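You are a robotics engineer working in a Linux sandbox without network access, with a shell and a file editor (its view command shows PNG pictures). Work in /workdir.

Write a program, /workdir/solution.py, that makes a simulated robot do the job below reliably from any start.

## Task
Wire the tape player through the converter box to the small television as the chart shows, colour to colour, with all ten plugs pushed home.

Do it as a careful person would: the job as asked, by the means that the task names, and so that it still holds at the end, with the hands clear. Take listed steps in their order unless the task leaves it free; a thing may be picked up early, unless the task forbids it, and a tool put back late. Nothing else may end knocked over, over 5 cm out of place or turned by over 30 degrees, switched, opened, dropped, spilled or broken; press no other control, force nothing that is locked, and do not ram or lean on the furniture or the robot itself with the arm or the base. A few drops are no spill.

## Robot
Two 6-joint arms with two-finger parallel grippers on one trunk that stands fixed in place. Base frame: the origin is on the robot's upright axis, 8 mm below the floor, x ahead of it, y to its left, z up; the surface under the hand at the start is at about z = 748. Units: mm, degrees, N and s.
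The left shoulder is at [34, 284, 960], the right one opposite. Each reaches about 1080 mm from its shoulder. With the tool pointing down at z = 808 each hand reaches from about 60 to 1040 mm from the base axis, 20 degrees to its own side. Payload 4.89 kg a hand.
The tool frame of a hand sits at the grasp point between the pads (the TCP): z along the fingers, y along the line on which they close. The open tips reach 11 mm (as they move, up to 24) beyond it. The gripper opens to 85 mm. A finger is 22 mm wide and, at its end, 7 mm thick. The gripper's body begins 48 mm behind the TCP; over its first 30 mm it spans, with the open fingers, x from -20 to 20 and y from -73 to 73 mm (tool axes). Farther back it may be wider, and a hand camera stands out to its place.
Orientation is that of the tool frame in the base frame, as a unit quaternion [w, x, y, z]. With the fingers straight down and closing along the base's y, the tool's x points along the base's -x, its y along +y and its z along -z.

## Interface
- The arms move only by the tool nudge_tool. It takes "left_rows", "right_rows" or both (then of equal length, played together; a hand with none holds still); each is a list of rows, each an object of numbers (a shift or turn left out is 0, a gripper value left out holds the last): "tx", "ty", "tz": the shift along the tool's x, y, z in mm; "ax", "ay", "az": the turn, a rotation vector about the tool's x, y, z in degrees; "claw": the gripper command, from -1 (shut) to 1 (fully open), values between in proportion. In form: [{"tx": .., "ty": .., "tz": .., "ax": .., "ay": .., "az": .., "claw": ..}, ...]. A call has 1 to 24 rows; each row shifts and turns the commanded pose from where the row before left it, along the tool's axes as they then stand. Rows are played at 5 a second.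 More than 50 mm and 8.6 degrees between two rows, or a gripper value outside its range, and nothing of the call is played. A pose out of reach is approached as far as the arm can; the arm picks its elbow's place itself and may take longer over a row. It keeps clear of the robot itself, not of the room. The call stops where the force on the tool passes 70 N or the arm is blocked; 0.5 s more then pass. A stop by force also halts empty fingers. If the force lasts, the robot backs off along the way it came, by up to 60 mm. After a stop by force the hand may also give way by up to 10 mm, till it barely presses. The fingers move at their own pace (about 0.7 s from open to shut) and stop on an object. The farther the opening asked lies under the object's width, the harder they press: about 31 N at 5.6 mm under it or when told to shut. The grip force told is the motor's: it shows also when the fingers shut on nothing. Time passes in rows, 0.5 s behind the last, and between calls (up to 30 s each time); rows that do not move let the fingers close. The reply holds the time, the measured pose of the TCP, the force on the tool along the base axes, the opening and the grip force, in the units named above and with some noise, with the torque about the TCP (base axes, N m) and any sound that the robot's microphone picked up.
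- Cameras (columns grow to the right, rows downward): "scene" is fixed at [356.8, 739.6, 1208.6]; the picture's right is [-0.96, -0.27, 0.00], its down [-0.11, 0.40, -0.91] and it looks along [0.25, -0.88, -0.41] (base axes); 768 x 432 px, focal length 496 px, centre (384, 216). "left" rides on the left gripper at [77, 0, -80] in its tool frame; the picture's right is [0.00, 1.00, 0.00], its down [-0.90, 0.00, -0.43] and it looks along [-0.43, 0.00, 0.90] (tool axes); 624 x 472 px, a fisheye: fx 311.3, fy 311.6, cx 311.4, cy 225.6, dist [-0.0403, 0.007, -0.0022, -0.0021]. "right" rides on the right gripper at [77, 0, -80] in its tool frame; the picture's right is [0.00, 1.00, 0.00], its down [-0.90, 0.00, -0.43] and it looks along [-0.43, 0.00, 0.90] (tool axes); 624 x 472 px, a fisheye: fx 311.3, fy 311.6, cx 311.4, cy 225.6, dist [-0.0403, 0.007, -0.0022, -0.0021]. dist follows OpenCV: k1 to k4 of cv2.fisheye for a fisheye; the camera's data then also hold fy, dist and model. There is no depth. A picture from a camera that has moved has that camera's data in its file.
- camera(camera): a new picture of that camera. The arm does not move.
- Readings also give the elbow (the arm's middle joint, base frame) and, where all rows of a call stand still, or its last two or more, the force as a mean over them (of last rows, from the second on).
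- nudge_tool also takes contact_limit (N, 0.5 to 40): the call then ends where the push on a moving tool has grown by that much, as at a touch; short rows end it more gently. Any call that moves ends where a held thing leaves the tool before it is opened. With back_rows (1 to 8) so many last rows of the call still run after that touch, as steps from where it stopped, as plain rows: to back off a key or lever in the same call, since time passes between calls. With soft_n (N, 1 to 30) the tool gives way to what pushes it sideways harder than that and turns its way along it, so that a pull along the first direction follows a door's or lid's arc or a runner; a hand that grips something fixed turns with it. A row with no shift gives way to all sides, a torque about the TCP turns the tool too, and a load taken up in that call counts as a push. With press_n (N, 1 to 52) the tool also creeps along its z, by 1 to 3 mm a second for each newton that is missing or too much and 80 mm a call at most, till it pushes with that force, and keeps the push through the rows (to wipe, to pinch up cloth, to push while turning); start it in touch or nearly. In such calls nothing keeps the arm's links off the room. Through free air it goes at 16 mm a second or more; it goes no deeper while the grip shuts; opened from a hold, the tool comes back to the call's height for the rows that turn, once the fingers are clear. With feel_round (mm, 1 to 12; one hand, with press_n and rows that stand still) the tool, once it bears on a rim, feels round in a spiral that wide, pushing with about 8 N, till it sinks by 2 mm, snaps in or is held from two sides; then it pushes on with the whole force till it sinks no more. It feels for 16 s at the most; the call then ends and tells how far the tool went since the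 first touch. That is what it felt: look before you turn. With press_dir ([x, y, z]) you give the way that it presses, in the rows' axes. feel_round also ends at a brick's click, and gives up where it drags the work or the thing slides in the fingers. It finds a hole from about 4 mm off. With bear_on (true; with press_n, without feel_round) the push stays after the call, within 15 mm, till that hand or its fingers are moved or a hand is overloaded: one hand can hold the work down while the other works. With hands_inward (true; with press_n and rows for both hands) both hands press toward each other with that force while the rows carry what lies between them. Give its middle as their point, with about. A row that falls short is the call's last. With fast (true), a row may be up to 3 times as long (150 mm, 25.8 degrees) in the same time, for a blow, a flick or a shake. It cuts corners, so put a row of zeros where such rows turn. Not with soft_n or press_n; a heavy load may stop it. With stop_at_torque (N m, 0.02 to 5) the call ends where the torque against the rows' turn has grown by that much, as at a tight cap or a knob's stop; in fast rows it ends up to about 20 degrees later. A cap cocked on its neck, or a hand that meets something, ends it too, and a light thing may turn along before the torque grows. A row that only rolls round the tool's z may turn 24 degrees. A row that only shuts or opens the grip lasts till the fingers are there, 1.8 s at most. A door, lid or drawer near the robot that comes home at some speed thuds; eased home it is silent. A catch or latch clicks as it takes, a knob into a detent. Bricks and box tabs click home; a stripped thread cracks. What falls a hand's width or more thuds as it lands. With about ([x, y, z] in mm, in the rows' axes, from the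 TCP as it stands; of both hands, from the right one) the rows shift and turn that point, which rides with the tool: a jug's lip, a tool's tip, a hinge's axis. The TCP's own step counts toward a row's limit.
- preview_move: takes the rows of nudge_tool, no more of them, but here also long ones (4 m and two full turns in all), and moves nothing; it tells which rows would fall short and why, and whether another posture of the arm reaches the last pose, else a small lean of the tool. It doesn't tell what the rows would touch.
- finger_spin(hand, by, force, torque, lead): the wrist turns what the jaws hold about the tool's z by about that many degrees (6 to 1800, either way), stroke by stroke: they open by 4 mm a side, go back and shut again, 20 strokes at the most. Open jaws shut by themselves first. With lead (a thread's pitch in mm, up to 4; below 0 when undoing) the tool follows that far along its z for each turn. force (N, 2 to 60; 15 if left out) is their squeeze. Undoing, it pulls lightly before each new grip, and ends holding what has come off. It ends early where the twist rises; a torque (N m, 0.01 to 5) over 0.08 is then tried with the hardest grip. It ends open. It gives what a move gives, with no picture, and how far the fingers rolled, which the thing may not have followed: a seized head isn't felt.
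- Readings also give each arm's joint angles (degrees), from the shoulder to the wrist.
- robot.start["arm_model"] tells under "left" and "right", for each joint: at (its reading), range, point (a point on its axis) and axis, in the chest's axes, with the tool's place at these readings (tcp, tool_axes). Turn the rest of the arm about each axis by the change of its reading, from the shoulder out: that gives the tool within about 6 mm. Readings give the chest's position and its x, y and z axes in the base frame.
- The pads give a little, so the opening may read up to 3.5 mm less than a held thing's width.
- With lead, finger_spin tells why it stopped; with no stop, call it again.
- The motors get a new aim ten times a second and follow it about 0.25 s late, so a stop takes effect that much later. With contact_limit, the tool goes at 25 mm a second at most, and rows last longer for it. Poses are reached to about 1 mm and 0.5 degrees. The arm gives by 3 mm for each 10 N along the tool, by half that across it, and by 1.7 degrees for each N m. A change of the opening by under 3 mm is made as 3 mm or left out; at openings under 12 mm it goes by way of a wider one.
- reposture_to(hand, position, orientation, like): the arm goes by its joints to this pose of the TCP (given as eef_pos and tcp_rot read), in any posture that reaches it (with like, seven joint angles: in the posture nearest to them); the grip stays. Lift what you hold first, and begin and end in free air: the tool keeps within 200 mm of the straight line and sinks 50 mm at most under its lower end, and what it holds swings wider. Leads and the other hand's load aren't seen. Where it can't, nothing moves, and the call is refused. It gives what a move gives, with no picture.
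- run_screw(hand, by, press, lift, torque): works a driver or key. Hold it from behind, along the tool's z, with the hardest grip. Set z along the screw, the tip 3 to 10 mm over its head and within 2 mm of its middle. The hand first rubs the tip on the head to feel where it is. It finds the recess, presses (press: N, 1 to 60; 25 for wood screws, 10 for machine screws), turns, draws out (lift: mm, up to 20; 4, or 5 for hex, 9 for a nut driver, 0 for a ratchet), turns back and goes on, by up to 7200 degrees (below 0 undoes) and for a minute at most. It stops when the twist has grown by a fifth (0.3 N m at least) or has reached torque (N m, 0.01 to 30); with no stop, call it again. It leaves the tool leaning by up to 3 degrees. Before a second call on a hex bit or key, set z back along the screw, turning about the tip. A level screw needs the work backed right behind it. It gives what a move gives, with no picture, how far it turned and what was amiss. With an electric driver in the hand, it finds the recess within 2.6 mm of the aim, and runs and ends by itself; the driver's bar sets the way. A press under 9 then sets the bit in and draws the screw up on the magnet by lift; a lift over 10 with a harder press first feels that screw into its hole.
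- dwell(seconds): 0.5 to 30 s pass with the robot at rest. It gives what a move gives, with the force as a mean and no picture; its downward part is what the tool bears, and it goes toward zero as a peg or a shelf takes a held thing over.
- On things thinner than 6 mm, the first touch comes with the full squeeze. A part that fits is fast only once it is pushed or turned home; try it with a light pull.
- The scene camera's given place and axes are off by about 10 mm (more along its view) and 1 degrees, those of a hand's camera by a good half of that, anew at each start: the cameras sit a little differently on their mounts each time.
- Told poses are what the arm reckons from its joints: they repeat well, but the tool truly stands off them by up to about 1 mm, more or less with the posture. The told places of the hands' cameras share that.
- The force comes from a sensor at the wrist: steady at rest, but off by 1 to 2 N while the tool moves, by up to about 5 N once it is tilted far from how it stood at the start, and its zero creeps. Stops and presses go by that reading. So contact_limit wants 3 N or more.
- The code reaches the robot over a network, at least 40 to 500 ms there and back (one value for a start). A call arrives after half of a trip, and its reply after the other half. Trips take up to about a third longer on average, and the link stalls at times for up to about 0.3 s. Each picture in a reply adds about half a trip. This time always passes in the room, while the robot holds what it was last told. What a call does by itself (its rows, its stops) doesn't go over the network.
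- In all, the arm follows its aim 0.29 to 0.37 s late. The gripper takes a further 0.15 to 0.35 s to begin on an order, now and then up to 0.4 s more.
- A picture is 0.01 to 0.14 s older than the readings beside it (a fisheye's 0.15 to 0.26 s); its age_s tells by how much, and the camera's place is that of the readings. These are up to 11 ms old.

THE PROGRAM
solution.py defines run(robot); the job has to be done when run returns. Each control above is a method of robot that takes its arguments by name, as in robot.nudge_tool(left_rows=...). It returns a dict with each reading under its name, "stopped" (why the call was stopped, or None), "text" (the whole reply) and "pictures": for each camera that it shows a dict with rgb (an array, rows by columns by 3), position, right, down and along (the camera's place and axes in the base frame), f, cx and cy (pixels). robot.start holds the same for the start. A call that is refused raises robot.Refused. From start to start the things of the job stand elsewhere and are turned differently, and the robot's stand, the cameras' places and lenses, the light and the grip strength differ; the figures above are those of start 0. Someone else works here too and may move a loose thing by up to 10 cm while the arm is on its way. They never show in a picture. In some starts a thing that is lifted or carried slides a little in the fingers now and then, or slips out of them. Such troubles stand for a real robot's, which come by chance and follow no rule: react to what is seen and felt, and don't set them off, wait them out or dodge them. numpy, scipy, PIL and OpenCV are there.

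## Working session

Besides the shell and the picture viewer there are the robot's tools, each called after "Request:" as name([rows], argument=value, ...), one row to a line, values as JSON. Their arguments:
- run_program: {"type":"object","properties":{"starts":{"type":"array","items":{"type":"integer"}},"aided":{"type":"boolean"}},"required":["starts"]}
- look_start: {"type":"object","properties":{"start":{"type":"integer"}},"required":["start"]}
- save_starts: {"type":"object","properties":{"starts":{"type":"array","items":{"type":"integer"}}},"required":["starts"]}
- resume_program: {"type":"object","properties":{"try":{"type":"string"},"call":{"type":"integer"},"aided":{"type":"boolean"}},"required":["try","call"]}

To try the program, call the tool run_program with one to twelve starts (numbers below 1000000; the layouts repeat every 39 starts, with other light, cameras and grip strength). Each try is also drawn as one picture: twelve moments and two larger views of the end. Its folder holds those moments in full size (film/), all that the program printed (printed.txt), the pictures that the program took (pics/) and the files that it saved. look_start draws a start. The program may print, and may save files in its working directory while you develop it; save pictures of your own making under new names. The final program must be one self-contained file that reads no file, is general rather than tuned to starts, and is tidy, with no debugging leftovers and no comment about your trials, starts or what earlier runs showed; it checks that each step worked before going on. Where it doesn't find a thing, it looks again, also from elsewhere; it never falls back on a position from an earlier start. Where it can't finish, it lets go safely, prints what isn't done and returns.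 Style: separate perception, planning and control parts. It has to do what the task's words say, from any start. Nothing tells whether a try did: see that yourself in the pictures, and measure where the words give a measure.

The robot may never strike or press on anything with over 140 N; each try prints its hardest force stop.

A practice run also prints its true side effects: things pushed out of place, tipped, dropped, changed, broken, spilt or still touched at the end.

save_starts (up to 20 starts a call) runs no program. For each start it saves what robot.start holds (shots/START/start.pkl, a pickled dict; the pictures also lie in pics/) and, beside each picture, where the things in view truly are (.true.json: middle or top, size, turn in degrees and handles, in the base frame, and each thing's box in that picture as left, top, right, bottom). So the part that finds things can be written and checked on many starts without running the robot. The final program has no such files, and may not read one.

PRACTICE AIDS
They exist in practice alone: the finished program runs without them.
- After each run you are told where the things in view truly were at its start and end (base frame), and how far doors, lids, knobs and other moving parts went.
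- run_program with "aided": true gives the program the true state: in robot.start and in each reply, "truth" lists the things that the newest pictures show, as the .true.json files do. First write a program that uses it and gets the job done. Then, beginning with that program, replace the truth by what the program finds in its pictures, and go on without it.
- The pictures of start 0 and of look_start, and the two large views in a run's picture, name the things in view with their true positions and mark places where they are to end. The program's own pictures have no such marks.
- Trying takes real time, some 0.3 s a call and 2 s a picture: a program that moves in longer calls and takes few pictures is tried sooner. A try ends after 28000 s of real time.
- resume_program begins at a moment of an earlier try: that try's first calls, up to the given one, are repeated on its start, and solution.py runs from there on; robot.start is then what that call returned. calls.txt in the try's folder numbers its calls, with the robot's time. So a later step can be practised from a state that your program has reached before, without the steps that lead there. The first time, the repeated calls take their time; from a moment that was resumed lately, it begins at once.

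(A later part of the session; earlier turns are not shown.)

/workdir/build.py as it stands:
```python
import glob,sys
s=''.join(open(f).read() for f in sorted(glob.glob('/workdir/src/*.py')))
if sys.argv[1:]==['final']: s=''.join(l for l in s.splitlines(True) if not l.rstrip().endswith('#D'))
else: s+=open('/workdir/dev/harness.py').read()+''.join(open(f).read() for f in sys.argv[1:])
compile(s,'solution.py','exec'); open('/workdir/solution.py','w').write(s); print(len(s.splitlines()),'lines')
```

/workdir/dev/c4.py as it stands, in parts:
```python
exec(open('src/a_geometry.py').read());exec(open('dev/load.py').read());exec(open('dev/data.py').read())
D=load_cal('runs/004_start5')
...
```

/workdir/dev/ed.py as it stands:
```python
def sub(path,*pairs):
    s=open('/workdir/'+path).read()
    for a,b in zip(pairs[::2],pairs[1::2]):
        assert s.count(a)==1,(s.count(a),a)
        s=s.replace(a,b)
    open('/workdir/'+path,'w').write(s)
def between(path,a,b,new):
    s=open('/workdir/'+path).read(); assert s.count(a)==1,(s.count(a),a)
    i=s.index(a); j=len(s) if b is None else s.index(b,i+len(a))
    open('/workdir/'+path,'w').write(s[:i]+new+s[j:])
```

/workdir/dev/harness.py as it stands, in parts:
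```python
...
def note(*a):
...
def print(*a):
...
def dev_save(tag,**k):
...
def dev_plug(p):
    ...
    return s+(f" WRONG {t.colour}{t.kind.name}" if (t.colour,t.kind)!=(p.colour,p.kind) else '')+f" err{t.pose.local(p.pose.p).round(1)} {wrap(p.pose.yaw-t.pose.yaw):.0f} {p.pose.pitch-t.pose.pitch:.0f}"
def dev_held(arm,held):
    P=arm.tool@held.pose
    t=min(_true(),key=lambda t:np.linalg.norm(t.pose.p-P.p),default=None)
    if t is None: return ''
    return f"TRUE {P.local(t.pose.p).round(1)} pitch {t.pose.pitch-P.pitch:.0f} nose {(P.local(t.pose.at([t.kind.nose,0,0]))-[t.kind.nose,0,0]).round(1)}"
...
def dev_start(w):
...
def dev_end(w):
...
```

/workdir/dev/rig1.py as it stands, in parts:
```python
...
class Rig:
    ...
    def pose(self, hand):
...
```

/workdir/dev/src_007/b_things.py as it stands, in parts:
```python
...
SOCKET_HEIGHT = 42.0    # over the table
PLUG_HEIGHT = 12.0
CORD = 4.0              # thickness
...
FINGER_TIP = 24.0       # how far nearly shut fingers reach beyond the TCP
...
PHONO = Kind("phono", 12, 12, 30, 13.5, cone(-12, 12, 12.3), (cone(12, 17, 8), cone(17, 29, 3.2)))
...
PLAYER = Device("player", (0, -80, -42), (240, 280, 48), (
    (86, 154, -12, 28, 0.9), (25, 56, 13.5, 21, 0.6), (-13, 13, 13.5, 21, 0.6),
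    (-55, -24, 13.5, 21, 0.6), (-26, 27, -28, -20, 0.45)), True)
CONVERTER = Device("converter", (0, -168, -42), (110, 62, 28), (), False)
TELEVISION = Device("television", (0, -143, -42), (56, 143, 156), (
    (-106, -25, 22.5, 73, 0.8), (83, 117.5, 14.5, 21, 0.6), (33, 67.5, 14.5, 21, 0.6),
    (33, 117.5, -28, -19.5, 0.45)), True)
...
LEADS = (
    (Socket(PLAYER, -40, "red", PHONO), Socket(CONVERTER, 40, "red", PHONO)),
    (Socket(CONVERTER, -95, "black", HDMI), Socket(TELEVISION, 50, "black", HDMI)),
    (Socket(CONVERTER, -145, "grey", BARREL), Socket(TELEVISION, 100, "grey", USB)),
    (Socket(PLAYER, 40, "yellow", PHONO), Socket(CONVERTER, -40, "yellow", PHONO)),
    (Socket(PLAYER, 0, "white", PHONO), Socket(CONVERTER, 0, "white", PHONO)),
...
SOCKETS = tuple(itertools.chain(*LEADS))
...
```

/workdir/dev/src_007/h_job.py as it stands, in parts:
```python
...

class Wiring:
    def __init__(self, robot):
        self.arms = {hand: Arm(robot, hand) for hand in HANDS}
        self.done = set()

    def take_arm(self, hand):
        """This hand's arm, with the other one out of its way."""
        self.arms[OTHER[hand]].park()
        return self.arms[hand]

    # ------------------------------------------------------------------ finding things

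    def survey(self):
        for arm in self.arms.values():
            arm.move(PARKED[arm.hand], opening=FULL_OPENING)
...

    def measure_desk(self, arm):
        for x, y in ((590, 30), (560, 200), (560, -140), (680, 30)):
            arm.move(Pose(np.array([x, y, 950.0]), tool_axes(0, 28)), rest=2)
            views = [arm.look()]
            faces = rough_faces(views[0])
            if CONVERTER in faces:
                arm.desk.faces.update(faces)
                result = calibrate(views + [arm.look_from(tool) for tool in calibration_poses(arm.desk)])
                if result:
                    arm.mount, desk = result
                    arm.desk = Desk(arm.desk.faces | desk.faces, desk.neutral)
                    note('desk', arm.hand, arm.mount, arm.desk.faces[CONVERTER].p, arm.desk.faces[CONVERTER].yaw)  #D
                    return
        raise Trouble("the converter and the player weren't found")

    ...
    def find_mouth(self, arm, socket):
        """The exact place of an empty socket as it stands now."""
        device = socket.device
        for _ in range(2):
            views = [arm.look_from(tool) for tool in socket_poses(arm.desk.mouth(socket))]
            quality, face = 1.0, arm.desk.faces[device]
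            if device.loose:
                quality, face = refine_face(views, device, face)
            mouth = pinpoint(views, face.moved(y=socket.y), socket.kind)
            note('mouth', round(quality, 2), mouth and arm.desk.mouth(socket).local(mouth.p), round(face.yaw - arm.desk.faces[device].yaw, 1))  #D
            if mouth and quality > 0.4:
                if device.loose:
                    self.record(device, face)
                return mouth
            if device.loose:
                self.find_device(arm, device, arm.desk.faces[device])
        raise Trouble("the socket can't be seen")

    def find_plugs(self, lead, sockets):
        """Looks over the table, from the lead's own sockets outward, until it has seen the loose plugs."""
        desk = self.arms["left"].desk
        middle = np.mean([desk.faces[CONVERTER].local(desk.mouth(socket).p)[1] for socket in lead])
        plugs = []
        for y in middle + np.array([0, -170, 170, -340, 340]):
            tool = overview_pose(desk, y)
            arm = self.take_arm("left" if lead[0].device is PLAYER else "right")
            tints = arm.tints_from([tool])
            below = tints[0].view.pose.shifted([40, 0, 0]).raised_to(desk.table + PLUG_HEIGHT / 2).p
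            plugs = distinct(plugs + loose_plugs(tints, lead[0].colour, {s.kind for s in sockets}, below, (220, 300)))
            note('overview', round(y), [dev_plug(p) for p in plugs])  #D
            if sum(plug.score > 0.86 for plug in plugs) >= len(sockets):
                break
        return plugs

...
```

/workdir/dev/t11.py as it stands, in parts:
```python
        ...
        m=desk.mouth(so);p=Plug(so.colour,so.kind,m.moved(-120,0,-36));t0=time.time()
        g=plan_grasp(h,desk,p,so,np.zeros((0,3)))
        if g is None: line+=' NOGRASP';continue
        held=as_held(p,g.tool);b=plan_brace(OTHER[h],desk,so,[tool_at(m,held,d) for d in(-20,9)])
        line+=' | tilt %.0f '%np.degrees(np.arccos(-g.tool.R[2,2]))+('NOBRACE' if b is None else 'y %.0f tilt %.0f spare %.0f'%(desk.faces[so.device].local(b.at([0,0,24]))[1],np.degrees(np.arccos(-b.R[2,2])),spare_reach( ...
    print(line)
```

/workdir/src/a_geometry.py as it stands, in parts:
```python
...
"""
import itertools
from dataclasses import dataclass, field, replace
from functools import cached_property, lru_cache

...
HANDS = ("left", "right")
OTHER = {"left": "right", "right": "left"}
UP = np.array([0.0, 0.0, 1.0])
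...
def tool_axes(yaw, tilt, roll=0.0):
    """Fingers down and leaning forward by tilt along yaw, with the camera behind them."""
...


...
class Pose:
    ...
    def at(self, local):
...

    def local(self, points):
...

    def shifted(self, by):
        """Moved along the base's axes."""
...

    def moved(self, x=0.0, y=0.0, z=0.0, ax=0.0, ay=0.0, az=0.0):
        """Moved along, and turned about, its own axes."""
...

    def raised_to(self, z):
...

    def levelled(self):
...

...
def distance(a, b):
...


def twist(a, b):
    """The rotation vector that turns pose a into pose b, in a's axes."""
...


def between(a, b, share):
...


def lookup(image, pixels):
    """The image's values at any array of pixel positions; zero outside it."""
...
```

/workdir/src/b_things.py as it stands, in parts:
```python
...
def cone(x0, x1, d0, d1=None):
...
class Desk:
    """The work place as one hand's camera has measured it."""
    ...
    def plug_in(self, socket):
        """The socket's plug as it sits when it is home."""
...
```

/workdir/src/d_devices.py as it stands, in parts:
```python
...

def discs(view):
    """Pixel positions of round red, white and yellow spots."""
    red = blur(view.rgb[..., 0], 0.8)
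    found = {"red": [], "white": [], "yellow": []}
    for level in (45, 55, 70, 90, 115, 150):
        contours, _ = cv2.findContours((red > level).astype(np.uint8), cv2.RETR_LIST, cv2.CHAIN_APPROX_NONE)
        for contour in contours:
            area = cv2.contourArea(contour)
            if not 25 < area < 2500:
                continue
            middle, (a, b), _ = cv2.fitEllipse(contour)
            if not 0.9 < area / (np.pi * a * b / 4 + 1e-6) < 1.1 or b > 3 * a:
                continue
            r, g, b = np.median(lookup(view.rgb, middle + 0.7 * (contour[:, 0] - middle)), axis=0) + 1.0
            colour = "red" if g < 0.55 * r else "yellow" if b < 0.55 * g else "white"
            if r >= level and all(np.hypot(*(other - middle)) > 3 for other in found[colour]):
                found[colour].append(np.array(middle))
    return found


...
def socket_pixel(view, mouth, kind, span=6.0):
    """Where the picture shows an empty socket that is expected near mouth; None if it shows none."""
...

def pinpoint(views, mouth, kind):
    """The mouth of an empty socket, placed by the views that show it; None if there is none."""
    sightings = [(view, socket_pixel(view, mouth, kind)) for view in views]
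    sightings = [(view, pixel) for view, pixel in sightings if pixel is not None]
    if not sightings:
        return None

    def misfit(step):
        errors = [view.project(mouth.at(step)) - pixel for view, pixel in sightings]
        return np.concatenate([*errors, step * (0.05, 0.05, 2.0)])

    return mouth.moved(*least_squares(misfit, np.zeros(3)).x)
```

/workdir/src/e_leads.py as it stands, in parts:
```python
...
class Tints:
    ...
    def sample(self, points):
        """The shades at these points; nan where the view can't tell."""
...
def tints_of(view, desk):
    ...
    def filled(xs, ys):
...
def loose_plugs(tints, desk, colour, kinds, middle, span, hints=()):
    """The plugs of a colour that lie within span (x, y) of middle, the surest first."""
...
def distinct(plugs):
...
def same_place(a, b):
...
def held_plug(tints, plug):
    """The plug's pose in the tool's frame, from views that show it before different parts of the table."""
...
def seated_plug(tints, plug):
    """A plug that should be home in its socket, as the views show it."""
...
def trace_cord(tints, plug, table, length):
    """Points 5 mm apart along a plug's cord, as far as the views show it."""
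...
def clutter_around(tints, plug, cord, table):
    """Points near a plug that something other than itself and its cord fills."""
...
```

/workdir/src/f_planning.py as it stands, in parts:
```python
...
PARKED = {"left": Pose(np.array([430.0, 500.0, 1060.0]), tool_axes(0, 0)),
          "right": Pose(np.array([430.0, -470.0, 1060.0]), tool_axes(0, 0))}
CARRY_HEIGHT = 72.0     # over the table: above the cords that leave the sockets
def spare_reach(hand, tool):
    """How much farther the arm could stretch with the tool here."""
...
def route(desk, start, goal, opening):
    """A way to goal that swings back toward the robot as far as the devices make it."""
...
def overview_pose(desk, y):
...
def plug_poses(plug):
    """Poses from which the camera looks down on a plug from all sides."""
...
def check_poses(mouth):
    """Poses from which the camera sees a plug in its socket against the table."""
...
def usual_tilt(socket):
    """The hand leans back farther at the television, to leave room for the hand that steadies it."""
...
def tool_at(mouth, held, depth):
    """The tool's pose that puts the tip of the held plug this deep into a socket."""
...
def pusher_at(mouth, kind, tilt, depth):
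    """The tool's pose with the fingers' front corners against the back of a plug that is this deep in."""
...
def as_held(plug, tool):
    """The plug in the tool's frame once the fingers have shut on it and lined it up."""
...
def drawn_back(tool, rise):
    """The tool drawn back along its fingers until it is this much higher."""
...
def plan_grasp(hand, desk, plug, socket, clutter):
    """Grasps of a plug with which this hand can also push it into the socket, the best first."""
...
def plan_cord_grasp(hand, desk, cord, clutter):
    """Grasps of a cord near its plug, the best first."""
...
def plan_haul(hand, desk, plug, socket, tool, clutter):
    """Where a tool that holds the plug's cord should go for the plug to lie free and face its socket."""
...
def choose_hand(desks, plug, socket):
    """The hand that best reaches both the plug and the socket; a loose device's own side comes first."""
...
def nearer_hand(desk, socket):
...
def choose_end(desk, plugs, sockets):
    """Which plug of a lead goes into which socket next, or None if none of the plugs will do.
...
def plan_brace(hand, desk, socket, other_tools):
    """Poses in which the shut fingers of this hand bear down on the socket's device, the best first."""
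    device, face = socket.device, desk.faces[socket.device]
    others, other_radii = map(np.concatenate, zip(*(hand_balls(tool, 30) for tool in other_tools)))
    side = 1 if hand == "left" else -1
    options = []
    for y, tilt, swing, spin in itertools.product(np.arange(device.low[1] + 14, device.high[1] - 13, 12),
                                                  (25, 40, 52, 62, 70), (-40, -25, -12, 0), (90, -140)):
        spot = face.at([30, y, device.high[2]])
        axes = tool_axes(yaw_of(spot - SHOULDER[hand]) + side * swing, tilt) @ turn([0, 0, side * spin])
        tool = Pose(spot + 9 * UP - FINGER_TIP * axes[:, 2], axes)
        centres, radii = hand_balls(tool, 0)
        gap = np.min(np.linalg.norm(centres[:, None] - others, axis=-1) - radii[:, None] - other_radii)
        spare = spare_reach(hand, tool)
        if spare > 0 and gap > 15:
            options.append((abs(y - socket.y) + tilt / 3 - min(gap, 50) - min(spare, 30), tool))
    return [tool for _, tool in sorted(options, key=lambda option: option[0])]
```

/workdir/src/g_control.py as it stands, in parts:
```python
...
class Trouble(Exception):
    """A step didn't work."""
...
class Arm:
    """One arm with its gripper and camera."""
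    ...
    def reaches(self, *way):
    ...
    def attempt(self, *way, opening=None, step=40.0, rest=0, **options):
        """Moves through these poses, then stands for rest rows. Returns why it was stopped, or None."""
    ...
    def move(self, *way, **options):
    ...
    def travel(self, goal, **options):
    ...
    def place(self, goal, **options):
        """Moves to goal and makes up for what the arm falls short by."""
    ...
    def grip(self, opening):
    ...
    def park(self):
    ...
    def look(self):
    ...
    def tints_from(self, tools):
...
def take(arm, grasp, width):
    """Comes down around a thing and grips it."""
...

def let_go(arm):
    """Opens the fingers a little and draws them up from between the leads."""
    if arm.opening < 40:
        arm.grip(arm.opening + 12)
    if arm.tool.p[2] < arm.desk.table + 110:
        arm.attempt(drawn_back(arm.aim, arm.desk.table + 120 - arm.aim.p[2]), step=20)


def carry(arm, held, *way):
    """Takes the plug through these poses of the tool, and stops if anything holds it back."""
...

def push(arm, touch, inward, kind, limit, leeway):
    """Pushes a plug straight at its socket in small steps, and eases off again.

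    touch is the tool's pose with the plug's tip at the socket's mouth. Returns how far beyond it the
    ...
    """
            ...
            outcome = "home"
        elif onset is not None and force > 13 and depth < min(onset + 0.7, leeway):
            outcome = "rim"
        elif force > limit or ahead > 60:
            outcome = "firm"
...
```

```bash
cd /workdir && cat > /tmp/e4.py <<'E'
exec(open('/workdir/dev/ed.py').read())
sub('src/f_planning.py','(90, -140)','(-140, -100)')
sub('src/a_geometry.py','import itertools\n','import itertools\nfrom contextlib import contextmanager, nullcontext\n')
sub('src/d_devices.py','''def discs(view):''','''def socket_colour(samples):
    r, g, b = np.median(samples, axis=0) + 1.0
    return "red" if g < 0.55 * r else "yellow" if b < 0.55 * g else "white"


def discs(view):''',
'''            r, g, b = np.median(lookup(view.rgb, middle + 0.7 * (contour[:, 0] - middle)), axis=0) + 1.0
            colour = "red" if g < 0.55 * r else "yellow" if b < 0.55 * g else "white"
            if r >= level and all(np.hypot(*(other - middle)) > 3 for other in found[colour]):
                found[colour].append(np.array(middle))
''','''            ring = lookup(view.rgb, middle + 0.7 * (contour[:, 0] - middle))
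            alike = found[socket_colour(ring)]
            if np.median(ring[:, 0]) + 1 >= level and all(np.hypot(*(other - middle)) > 3 for other in alike):
                alike.append(np.array(middle))
''',
'''def pinpoint(views, mouth, kind):
    """The mouth of an empty socket, placed by the views that show it; None if there is none."""
    sightings = [(view, socket_pixel(view, mouth, kind)) for view in views]
    sightings = [(view, pixel) for view, pixel in sightings if pixel is not None]
    if not sightings:
        return None
''','''def pinpoint(views, mouth, socket):
    """The mouth of an empty socket, placed by the views that show it; None if there is none."""
    sightings = [(view, socket_pixel(view, mouth, socket.kind)) for view in views]
    sightings = [(view, pixel) for view, pixel in sightings if pixel is not None]
    colours = {socket_colour(view.sample(view.rgb, mouth.at(cone(0, 0, 11)))) for view, _ in sightings}
    if not sightings or (socket.kind is PHONO and socket.colour not in colours):
        return None
''')
sub('src/g_control.py','''def push(arm, touch, inward, kind, limit, leeway):''','''def push(arm, touch, inward, kind, from_behind=False):''',
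'''        elif onset is not None and force > 13 and depth < min(onset + 0.7, leeway):''','''        elif not from_behind and onset is not None and force > 13 and depth < onset + 0.7:''',
'''        elif force > limit or ahead > 60:''','''        elif force > (48 if from_behind else 36) or ahead > 60:''',
'''def let_go(arm):''','''def first_in_reach(arm, grasps):
    return next((g for g in grasps[:60:6] if arm.reaches(drawn_back(g.tool, 60), g.tool)), None)


def let_go(arm):''')
open('/workdir/src/g_control.py','a').write('''@contextmanager
def bearing_down(arm, tools):
    """Keeps a device in place with the first of these poses that the arm reaches, if there is one."""
    ways = ([tool.moved(z=-110).shifted(30 * UP), tool.shifted(15 * UP), tool.shifted(-16 * UP)] for tool in tools[:40])
    way = next((way for way in ways if arm.reaches(*way)), None)
    if way is None:
        note('no brace', len(tools))  #D
        yield
        return
    try:
        arm.move(*way[:2], opening=0, rest=1)
        if not arm.attempt(way[2], step=3, contact_limit=4):
            raise Trouble("the device isn't where it was seen")
        arm.attempt(rest=14, press_n=42, press_dir=list(-UP @ arm.aim.R), bear_on=True)
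        note('braced', way[1].R[:, 2], arm.tool.p - way[1].p, arm.force)  #D
        yield
    finally:
        arm.attempt(arm.aim.shifted(35 * UP), step=10, rest=1)
        arm.attempt(way[0], PARKED[arm.hand], rest=1)


''')
sub('src/h_job.py','''

class Wiring:
    def __init__(self, robot):
        self.arms = {hand: Arm(robot, hand) for hand in HANDS}
        self.done = set()
''','''
POKES = ((0, 0), (0, 1.5), (0, -1.5), (1.4, 0.7), (-1.4, 0.7), (1.4, -0.7), (-1.4, -0.7), (0, 3), (0, -3))


class Wiring:
    def __init__(self, robot):
        self.filled = set()     # the sockets that have a plug in them
        self.home = set()       # those of them whose plug is pushed home
        self.tried = []         # loose plugs, as they lay each time that a hand went for them
        self.arms = {hand: Arm(robot, hand, Desk(filled=self.filled)) for hand in HANDS}
''','''                    arm.desk = Desk(arm.desk.faces | desk.faces, desk.neutral)
''','''                    arm.desk = Desk(arm.desk.faces | desk.faces, desk.white, self.filled)
''','''        """The exact place of an empty socket as it stands now."""
''','''        """The exact place of a socket as it stands now; None if its plug hides it."""
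''','''face.moved(y=socket.y), socket.kind)''','''face.moved(y=socket.y), socket)''',
'''            if mouth and quality > 0.4:''','''            if quality > 0.4 and (mouth or socket in self.filled):''')
between('src/h_job.py','    def find_plugs',None,'''    def tries_at(self, plug):
        return sum(other.colour == plug.colour and same_place(plug, other) for other in self.tried)

    def find_plugs(self, lead, sockets):
        """Looks over the table, from the lead's own sockets outward, until it has seen the loose plugs."""
        arm = self.take_arm("left" if lead[0].device is PLAYER else "right")
        desk, plugs = arm.desk, []
        middle = np.mean([desk.faces[CONVERTER].local(desk.mouth(socket).p)[1] for socket in lead])
        anchors = [desk.mouth(socket) for socket in lead if socket not in sockets]
        for y in middle + np.array([0, -170, 170, -340, 340]):
            tints = arm.tints_from([overview_pose(desk, y)])
            below = tints[0].view.pose.shifted([40, 0, 0]).raised_to(desk.table + PLUG_HEIGHT / 2).p
            seen = loose_plugs(tints, desk, lead[0].colour, {s.kind for s in sockets}, below, (220, 300))
            plugs = distinct(plugs + [replace(plug, score=plug.score - 0.04 * self.tries_at(plug)) for plug in seen
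                                      if all(distance(plug.pose, anchor) < LEAD_LENGTH for anchor in anchors)])
            if sum(plug.score > 0.86 for plug in plugs) >= len(sockets):
                break
        note('overview', round(y - middle), [dev_plug(p) for p in plugs])  #D
        return plugs

    def examine(self, arm, guess):
        """Looks at a plug from close by. Returns it, its cord and the clutter around it."""
        tints = arm.tints_from(plug_poses(guess))
        found = loose_plugs(tints, arm.desk, guess.colour, [guess.kind], guess.pose.p, (70, 70), [guess])
        note('close', [dev_plug(p) for p in found])  #D
        plug = max(found, key=lambda p: p.score - distance(p.pose, guess.pose) / 300, default=None)
        self.tried.append(plug or guess)
        if plug is None:
            raise Trouble("the plug isn't where it was seen")
        cord = trace_cord(tints, plug, arm.desk.table, 150)
        return plug, cord, clutter_around(tints, plug, cord, arm.desk.table)

    # ------------------------------------------------------------------ a loose plug

    def connect(self, lead, sockets):
        """Puts one more plug of a lead into its socket, or else moves it to where it can be gripped."""
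        choice = choose_end(self.arms["left"].desk, self.find_plugs(lead, sockets), sockets)
        if choice is None:
            raise Trouble("no loose plug was found")
        plug, socket = choice
        arm = self.take_arm(choose_hand({hand: arm.desk for hand, arm in self.arms.items()}, plug, socket))
        note('=====', socket, arm.hand)  #D
        mouth = self.find_mouth(arm, socket)
        plug, cord, clutter = self.examine(arm, plug)
        grasp = first_in_reach(arm, plan_grasp(arm.hand, arm.desk, plug, socket, clutter))
        dev_save('pick', plug=plug, cord=cord, clutter=clutter.astype(np.float32), grasp=grasp)  #D
        note('grasp', dev_grasp(grasp), 'cord', len(cord), 'tries', self.tries_at(plug))  #D
        patience = 40 + 15 * sum(other.colour == plug.colour for other in self.tried)
        try:
            if grasp and (grasp.snags < patience) == (self.tries_at(plug) % 2 == 1):
                take(arm, grasp, plug.kind.width)
                self.deliver(arm, as_held(plug, arm.tool), socket, mouth)
            else:
                self.haul(arm, plug, socket, cord, clutter)
        finally:
            let_go(arm)

    def haul(self, arm, plug, socket, cord, clutter):
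        """Drags a plug by its cord to a free place."""
        grasp = first_in_reach(arm, plan_cord_grasp(arm.hand, arm.desk, cord, clutter))
        if grasp is None:
            raise Trouble("the lead can't be gripped where it lies")
        goal = plan_haul(arm.hand, arm.desk, plug, socket, grasp.tool, clutter)
        note('HAUL', dev_grasp(grasp), plug.pose.local(grasp.tool.at([0, 0, 24])), 'by', goal.p - grasp.tool.p, twist(grasp.tool, goal))  #D
        take(arm, grasp, CORD)
        lifted = grasp.tool.shifted(10 * UP)
        arm.attempt(lifted, lifted.shifted(-20 * plug.pose.levelled().R[:, 0]), goal.shifted(10 * UP), contact_limit=6)
        arm.attempt(arm.aim.shifted(-7 * UP), contact_limit=6)
        arm.look()  #D

    def deliver(self, arm, held, socket, mouth):
        """Takes a gripped plug into its socket. If that fails, it is laid back where it was."""
        origin, lifted = arm.aim, drawn_back(arm.aim, 25)
        high = lifted.shifted(UP * (arm.desk.table + CARRY_HEIGHT - lifted.at(held.pose.p)[2]))
        try:
            carry(arm, held, lifted, high)
            for pokes in (POKES[:3], POKES):
                self.insert(arm, self.inspect(arm, held, mouth), socket, mouth, pokes)
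                if socket in self.filled:
                    return
            raise Trouble("the plug doesn't find its socket")
        except Trouble:
            if socket not in self.filled and arm.opening > 2:
                arm.attempt(arm.aim.raised_to(high.p[2]), high, lifted, origin.shifted(3 * UP), contact_limit=7)
                arm.attempt(arm.aim.raised_to(origin.p[2] + 2), contact_limit=5)
            raise

    def inspect(self, arm, held, mouth):
        """Looks at how the plug sits between the fingers."""
        tints = []
        for x, y in ((-125, 8), (-110, -8)):
            tool = Pose(mouth.at([x, y, CARRY_HEIGHT - SOCKET_HEIGHT + FINGER_TIP]), tool_axes(mouth.yaw, 0))
            carry(arm, held, *route(arm.desk, arm.aim, tool, 50))
            tints.append(tints_of(arm.look(), arm.desk))
        seen = held_plug(tints, held)
        note('held', round(seen.score, 2), 'nose', (held.pose.local(seen.pose.at([held.kind.nose, 0, 0])) - [held.kind.nose, 0, 0]).round(1), dev_held(arm, held))  #D
        dev_save('held', held=held, seen=seen)  #D
        if seen.score < 0.7:
            raise Trouble("the fingers don't hold the plug as they should")
        return seen

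    def insert(self, arm, held, socket, mouth, pokes):
        """Tries the held plug at these offsets (y, z) from the socket's mouth until it goes in."""
        inward, ready = mouth.R[:, 0], tool_at(mouth, held, -20)
        carry(arm, held, ready.shifted(20 * UP - 10 * inward), ready)
        with self.steadied(arm, socket, ready) if socket.device is TELEVISION else nullcontext():
            for y, z in pokes:
                touch = tool_at(mouth.moved(y=y, z=z), held, 0)
                arm.place(touch.shifted(-5 * inward), step=15)
                self.filled.add(socket)
                depth, outcome = push(arm, touch, inward, held.kind)
                arm.look()  #D
                note('push', y, z, outcome, round(depth, 1), dev_held(arm, held))  #D
                if outcome == "home":
                    self.home.add(socket)
                if outcome not in ("rim", "missed"):
                    return arm.grip(held.kind.width + 6)
                arm.move(touch.shifted((min(depth, 0) - 6) * inward), step=10)
                self.filled.remove(socket)
                if outcome == "missed":
                    break
                held = held.moved(x=-depth)
            arm.move(ready, step=10)

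    def steadied(self, arm, socket, tool):
        """Has the other hand hold the socket's device while this one pushes on from the given pose."""
        helper = self.arms[OTHER[arm.hand]]
        stroke = [tool, tool.shifted(30 * arm.desk.mouth(socket).R[:, 0])]
        return bearing_down(helper, plan_brace(helper.hand, helper.desk, socket, stroke))

    # ------------------------------------------------------------------ a plug in its socket

    def confirm(self, socket):
        """Looks at a filled socket, and pushes its plug again if it isn't known and seen to be home."""
        arm = self.take_arm(nearer_hand(self.arms["left"].desk, socket))
        empty = self.find_mouth(arm, socket) is not None
        expected = arm.desk.plug_in(socket)
        seen = seated_plug(arm.tints_from(check_poses(arm.desk.mouth(socket))), expected)
        offset = expected.pose.local(seen.pose.p)
        present = seen.score > 0.6 and np.hypot(*offset[1:]) < 5
        note('confirm', socket, 'empty', empty, round(seen.score, 2), offset.round(1), dev_plug(expected))  #D
        if present and offset[0] > -3.5 and socket in self.home:
            return
        self.home.discard(socket)
        outcome = "missed" if empty and not present else self.press_home(arm, socket)
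        if outcome == "missed":
            self.filled.remove(socket)
        if outcome != "home":
            raise Trouble(f"the {socket} isn't home")
        self.home.add(socket)

    def press_home(self, arm, socket):
        """Pushes against the back of a plug's body, where the fingers can't slide."""
        mouth, kind = arm.desk.mouth(socket), socket.kind
        inward = mouth.R[:, 0]
        touch = max((pusher_at(mouth, kind, usual_tilt(socket) + extra, 0) for extra in (0, 6, 12)),
                    key=lambda tool: min(spare_reach(arm.hand, tool), 30))
        behind = touch.shifted(-2 * inward)
        try:
            arm.travel(drawn_back(behind, 40), opening=kind.width + 10, rest=2)
            arm.move(behind, contact_limit=8)
            arm.place(behind)
            with self.steadied(arm, socket, behind) if socket.device.loose else nullcontext():
                arm.grip(kind.width - 5)
                depth, outcome = push(arm, touch, inward, kind, from_behind=True)
                arm.look()  #D
                note('push behind', outcome, round(depth, 1), arm.opening, dev_plug(arm.desk.plug_in(socket)))  #D
                arm.move(arm.aim.shifted(-4 * inward))
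                arm.grip(kind.width + 6)
        finally:
            let_go(arm)
        return "home" if outcome == "firm" and depth > kind.home - 2 else outcome

    # ------------------------------------------------------------------ all of them

    def wire(self, lead):
        for _ in range(8):
            sockets = [socket for socket in lead if socket not in self.home]
            begun = [socket for socket in sockets if socket in self.filled]
            with reported(f"{lead[0].colour} lead"):
                if begun:
                    self.confirm(begun[0])
                elif sockets:
                    self.connect(lead, sockets)

    def wire_all(self):
        for _ in range(2):
            for lead in LEADS:
                self.wire(lead)
            for socket in sorted(self.filled, key=lambda s: -self.arms["left"].desk.mouth(s).p[1]):
                with reported("Check"):
                    self.confirm(socket)
            if self.home.issuperset(SOCKETS):
                return


@contextmanager
def reported(step):
    """Prints what went wrong in a step and lets the job go on."""
    try:
        yield
    except Trouble as trouble:
        print(f"{step}: {trouble}")


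def run(robot):
    wiring = Wiring(robot)
    dev_start(wiring)  #D
    try:
        wiring.survey()
        wiring.wire_all()
    except (Trouble, robot.Refused) as trouble:
        print(f"Stopped: {trouble}")
    for arm in wiring.arms.values():
        with reported("Parking"):
            arm.park()
    dev_end(wiring)  #D
    missing = [str(socket) for socket in SOCKETS if socket not in wiring.home]
    print("Not done: " + ", ".join(missing) if missing else "All ten plugs are home.")
''')
sub('src/g_control.py','''    if arm.opening < 40:
        arm.grip(arm.opening + 12)
''','''    if arm.opening < 30:
        arm.grip(min(arm.opening + 14, 33))
''')
sub('dev/harness.py','def dev_held','''def dev_grasp(g):
    return g and f"open {g.opening} snags {g.snags} cost {g.cost:.0f} tilt {np.degrees(np.arccos(-g.tool.R[2,2])):.0f} entry {g.entry}"
def dev_held''')
sub('dev/t11.py','''g=plan_grasp(h,desk,p,so,np.zeros((0,3)))''','''g=(plan_grasp(h,desk,p,so,np.zeros((0,3)))+[None])[0]''','''for d in(-20,9)])''','''for d in(-20,9)]);b=(b+[None])[0]''',"    print(line)","    if 'NOGRASP' in line or line.count('NOBRACE')>1 or s in(25,37,3,26,9):print(line,time.time()-t0)")
E
python /tmp/e4.py; python dev/t11.py; python build.py
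```

```text
3 [ 839. -412.  791.] | tilt 30 y 123 tilt 62 spare 11 | tilt 30 y 123 tilt 62 spare 11 | tilt 14 y -66 tilt 62 spare 86 0.35372400283813477
9 [ 745. -424.  776.] | tilt 30 y 75 tilt 62 spare 25 | tilt 30 y 99 tilt 52 spare 31 | tilt 14 y -66 tilt 52 spare 171 0.14323687553405762
25 [ 914. -269.  790.] | tilt 30 y 111 tilt 62 spare 24 | tilt 30 y 111 tilt 62 spare 24 | tilt 14 NOBRACE 0.14891338348388672
26 [ 788. -476.  789.] | tilt 30 y 123 tilt 62 spare 2 | tilt 30 y 123 tilt 62 spare 2 | tilt 14 NOBRACE 0.15273618698120117
37 [ 907. -306.  787.] | tilt 30 y 123 tilt 62 spare 3 | tilt 30 y 123 tilt 62 spare 3 | tilt 14 NOBRACE 0.1522235870361328
1584 lines
```

```bash
cd /workdir && cat > /tmp/e5.py <<'E'
exec(open('/workdir/dev/ed.py').read())
sub('src/f_planning.py','''np.arange(device.low[1] + 14, device.high[1] - 13, 12),
                                                  (25, 40, 52, 62, 70)''','''np.linspace(device.low[1] + 12, device.high[1] - 12, 24),
                                                  (25, 40, 52, 62, 72)''',
'''        if spare > 0 and gap > 15:
            options.append((abs(y - socket.y) + tilt / 3 - min(gap, 50) - min(spare, 30), tool))''','''        if spare > -10 and gap > 15:
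            options.append((abs(y - socket.y) + tilt / 3 - min(gap, 50) - 2 * min(spare, 20), tool))''')
E
python /tmp/e5.py; python dev/t11.py; python build.py
```

```text
3 [ 839. -412.  791.] | tilt 30 y 131 tilt 62 spare 15 | tilt 30 y 131 tilt 62 spare 15 | tilt 14 y -68 tilt 62 spare 88 0.11713409423828125
9 [ 745. -424.  776.] | tilt 30 y 74 tilt 62 spare 25 | tilt 30 y 108 tilt 62 spare 21 | tilt 14 y -68 tilt 52 spare 172 0.12925362586975098
25 [ 914. -269.  790.] | tilt 30 y 108 tilt 62 spare 22 | tilt 30 y 108 tilt 62 spare 22 | tilt 14 NOBRACE 0.12735748291015625
26 [ 788. -476.  789.] | tilt 30 y 131 tilt 62 spare 7 | tilt 30 y 131 tilt 62 spare 7 | tilt 14 y -68 tilt 62 spare 157 0.1279759407043457
37 [ 907. -306.  787.] | tilt 30 y 131 tilt 62 spare 22 | tilt 30 y 131 tilt 62 spare 7 | tilt 14 NOBRACE 0.13068795204162598
1584 lines
```

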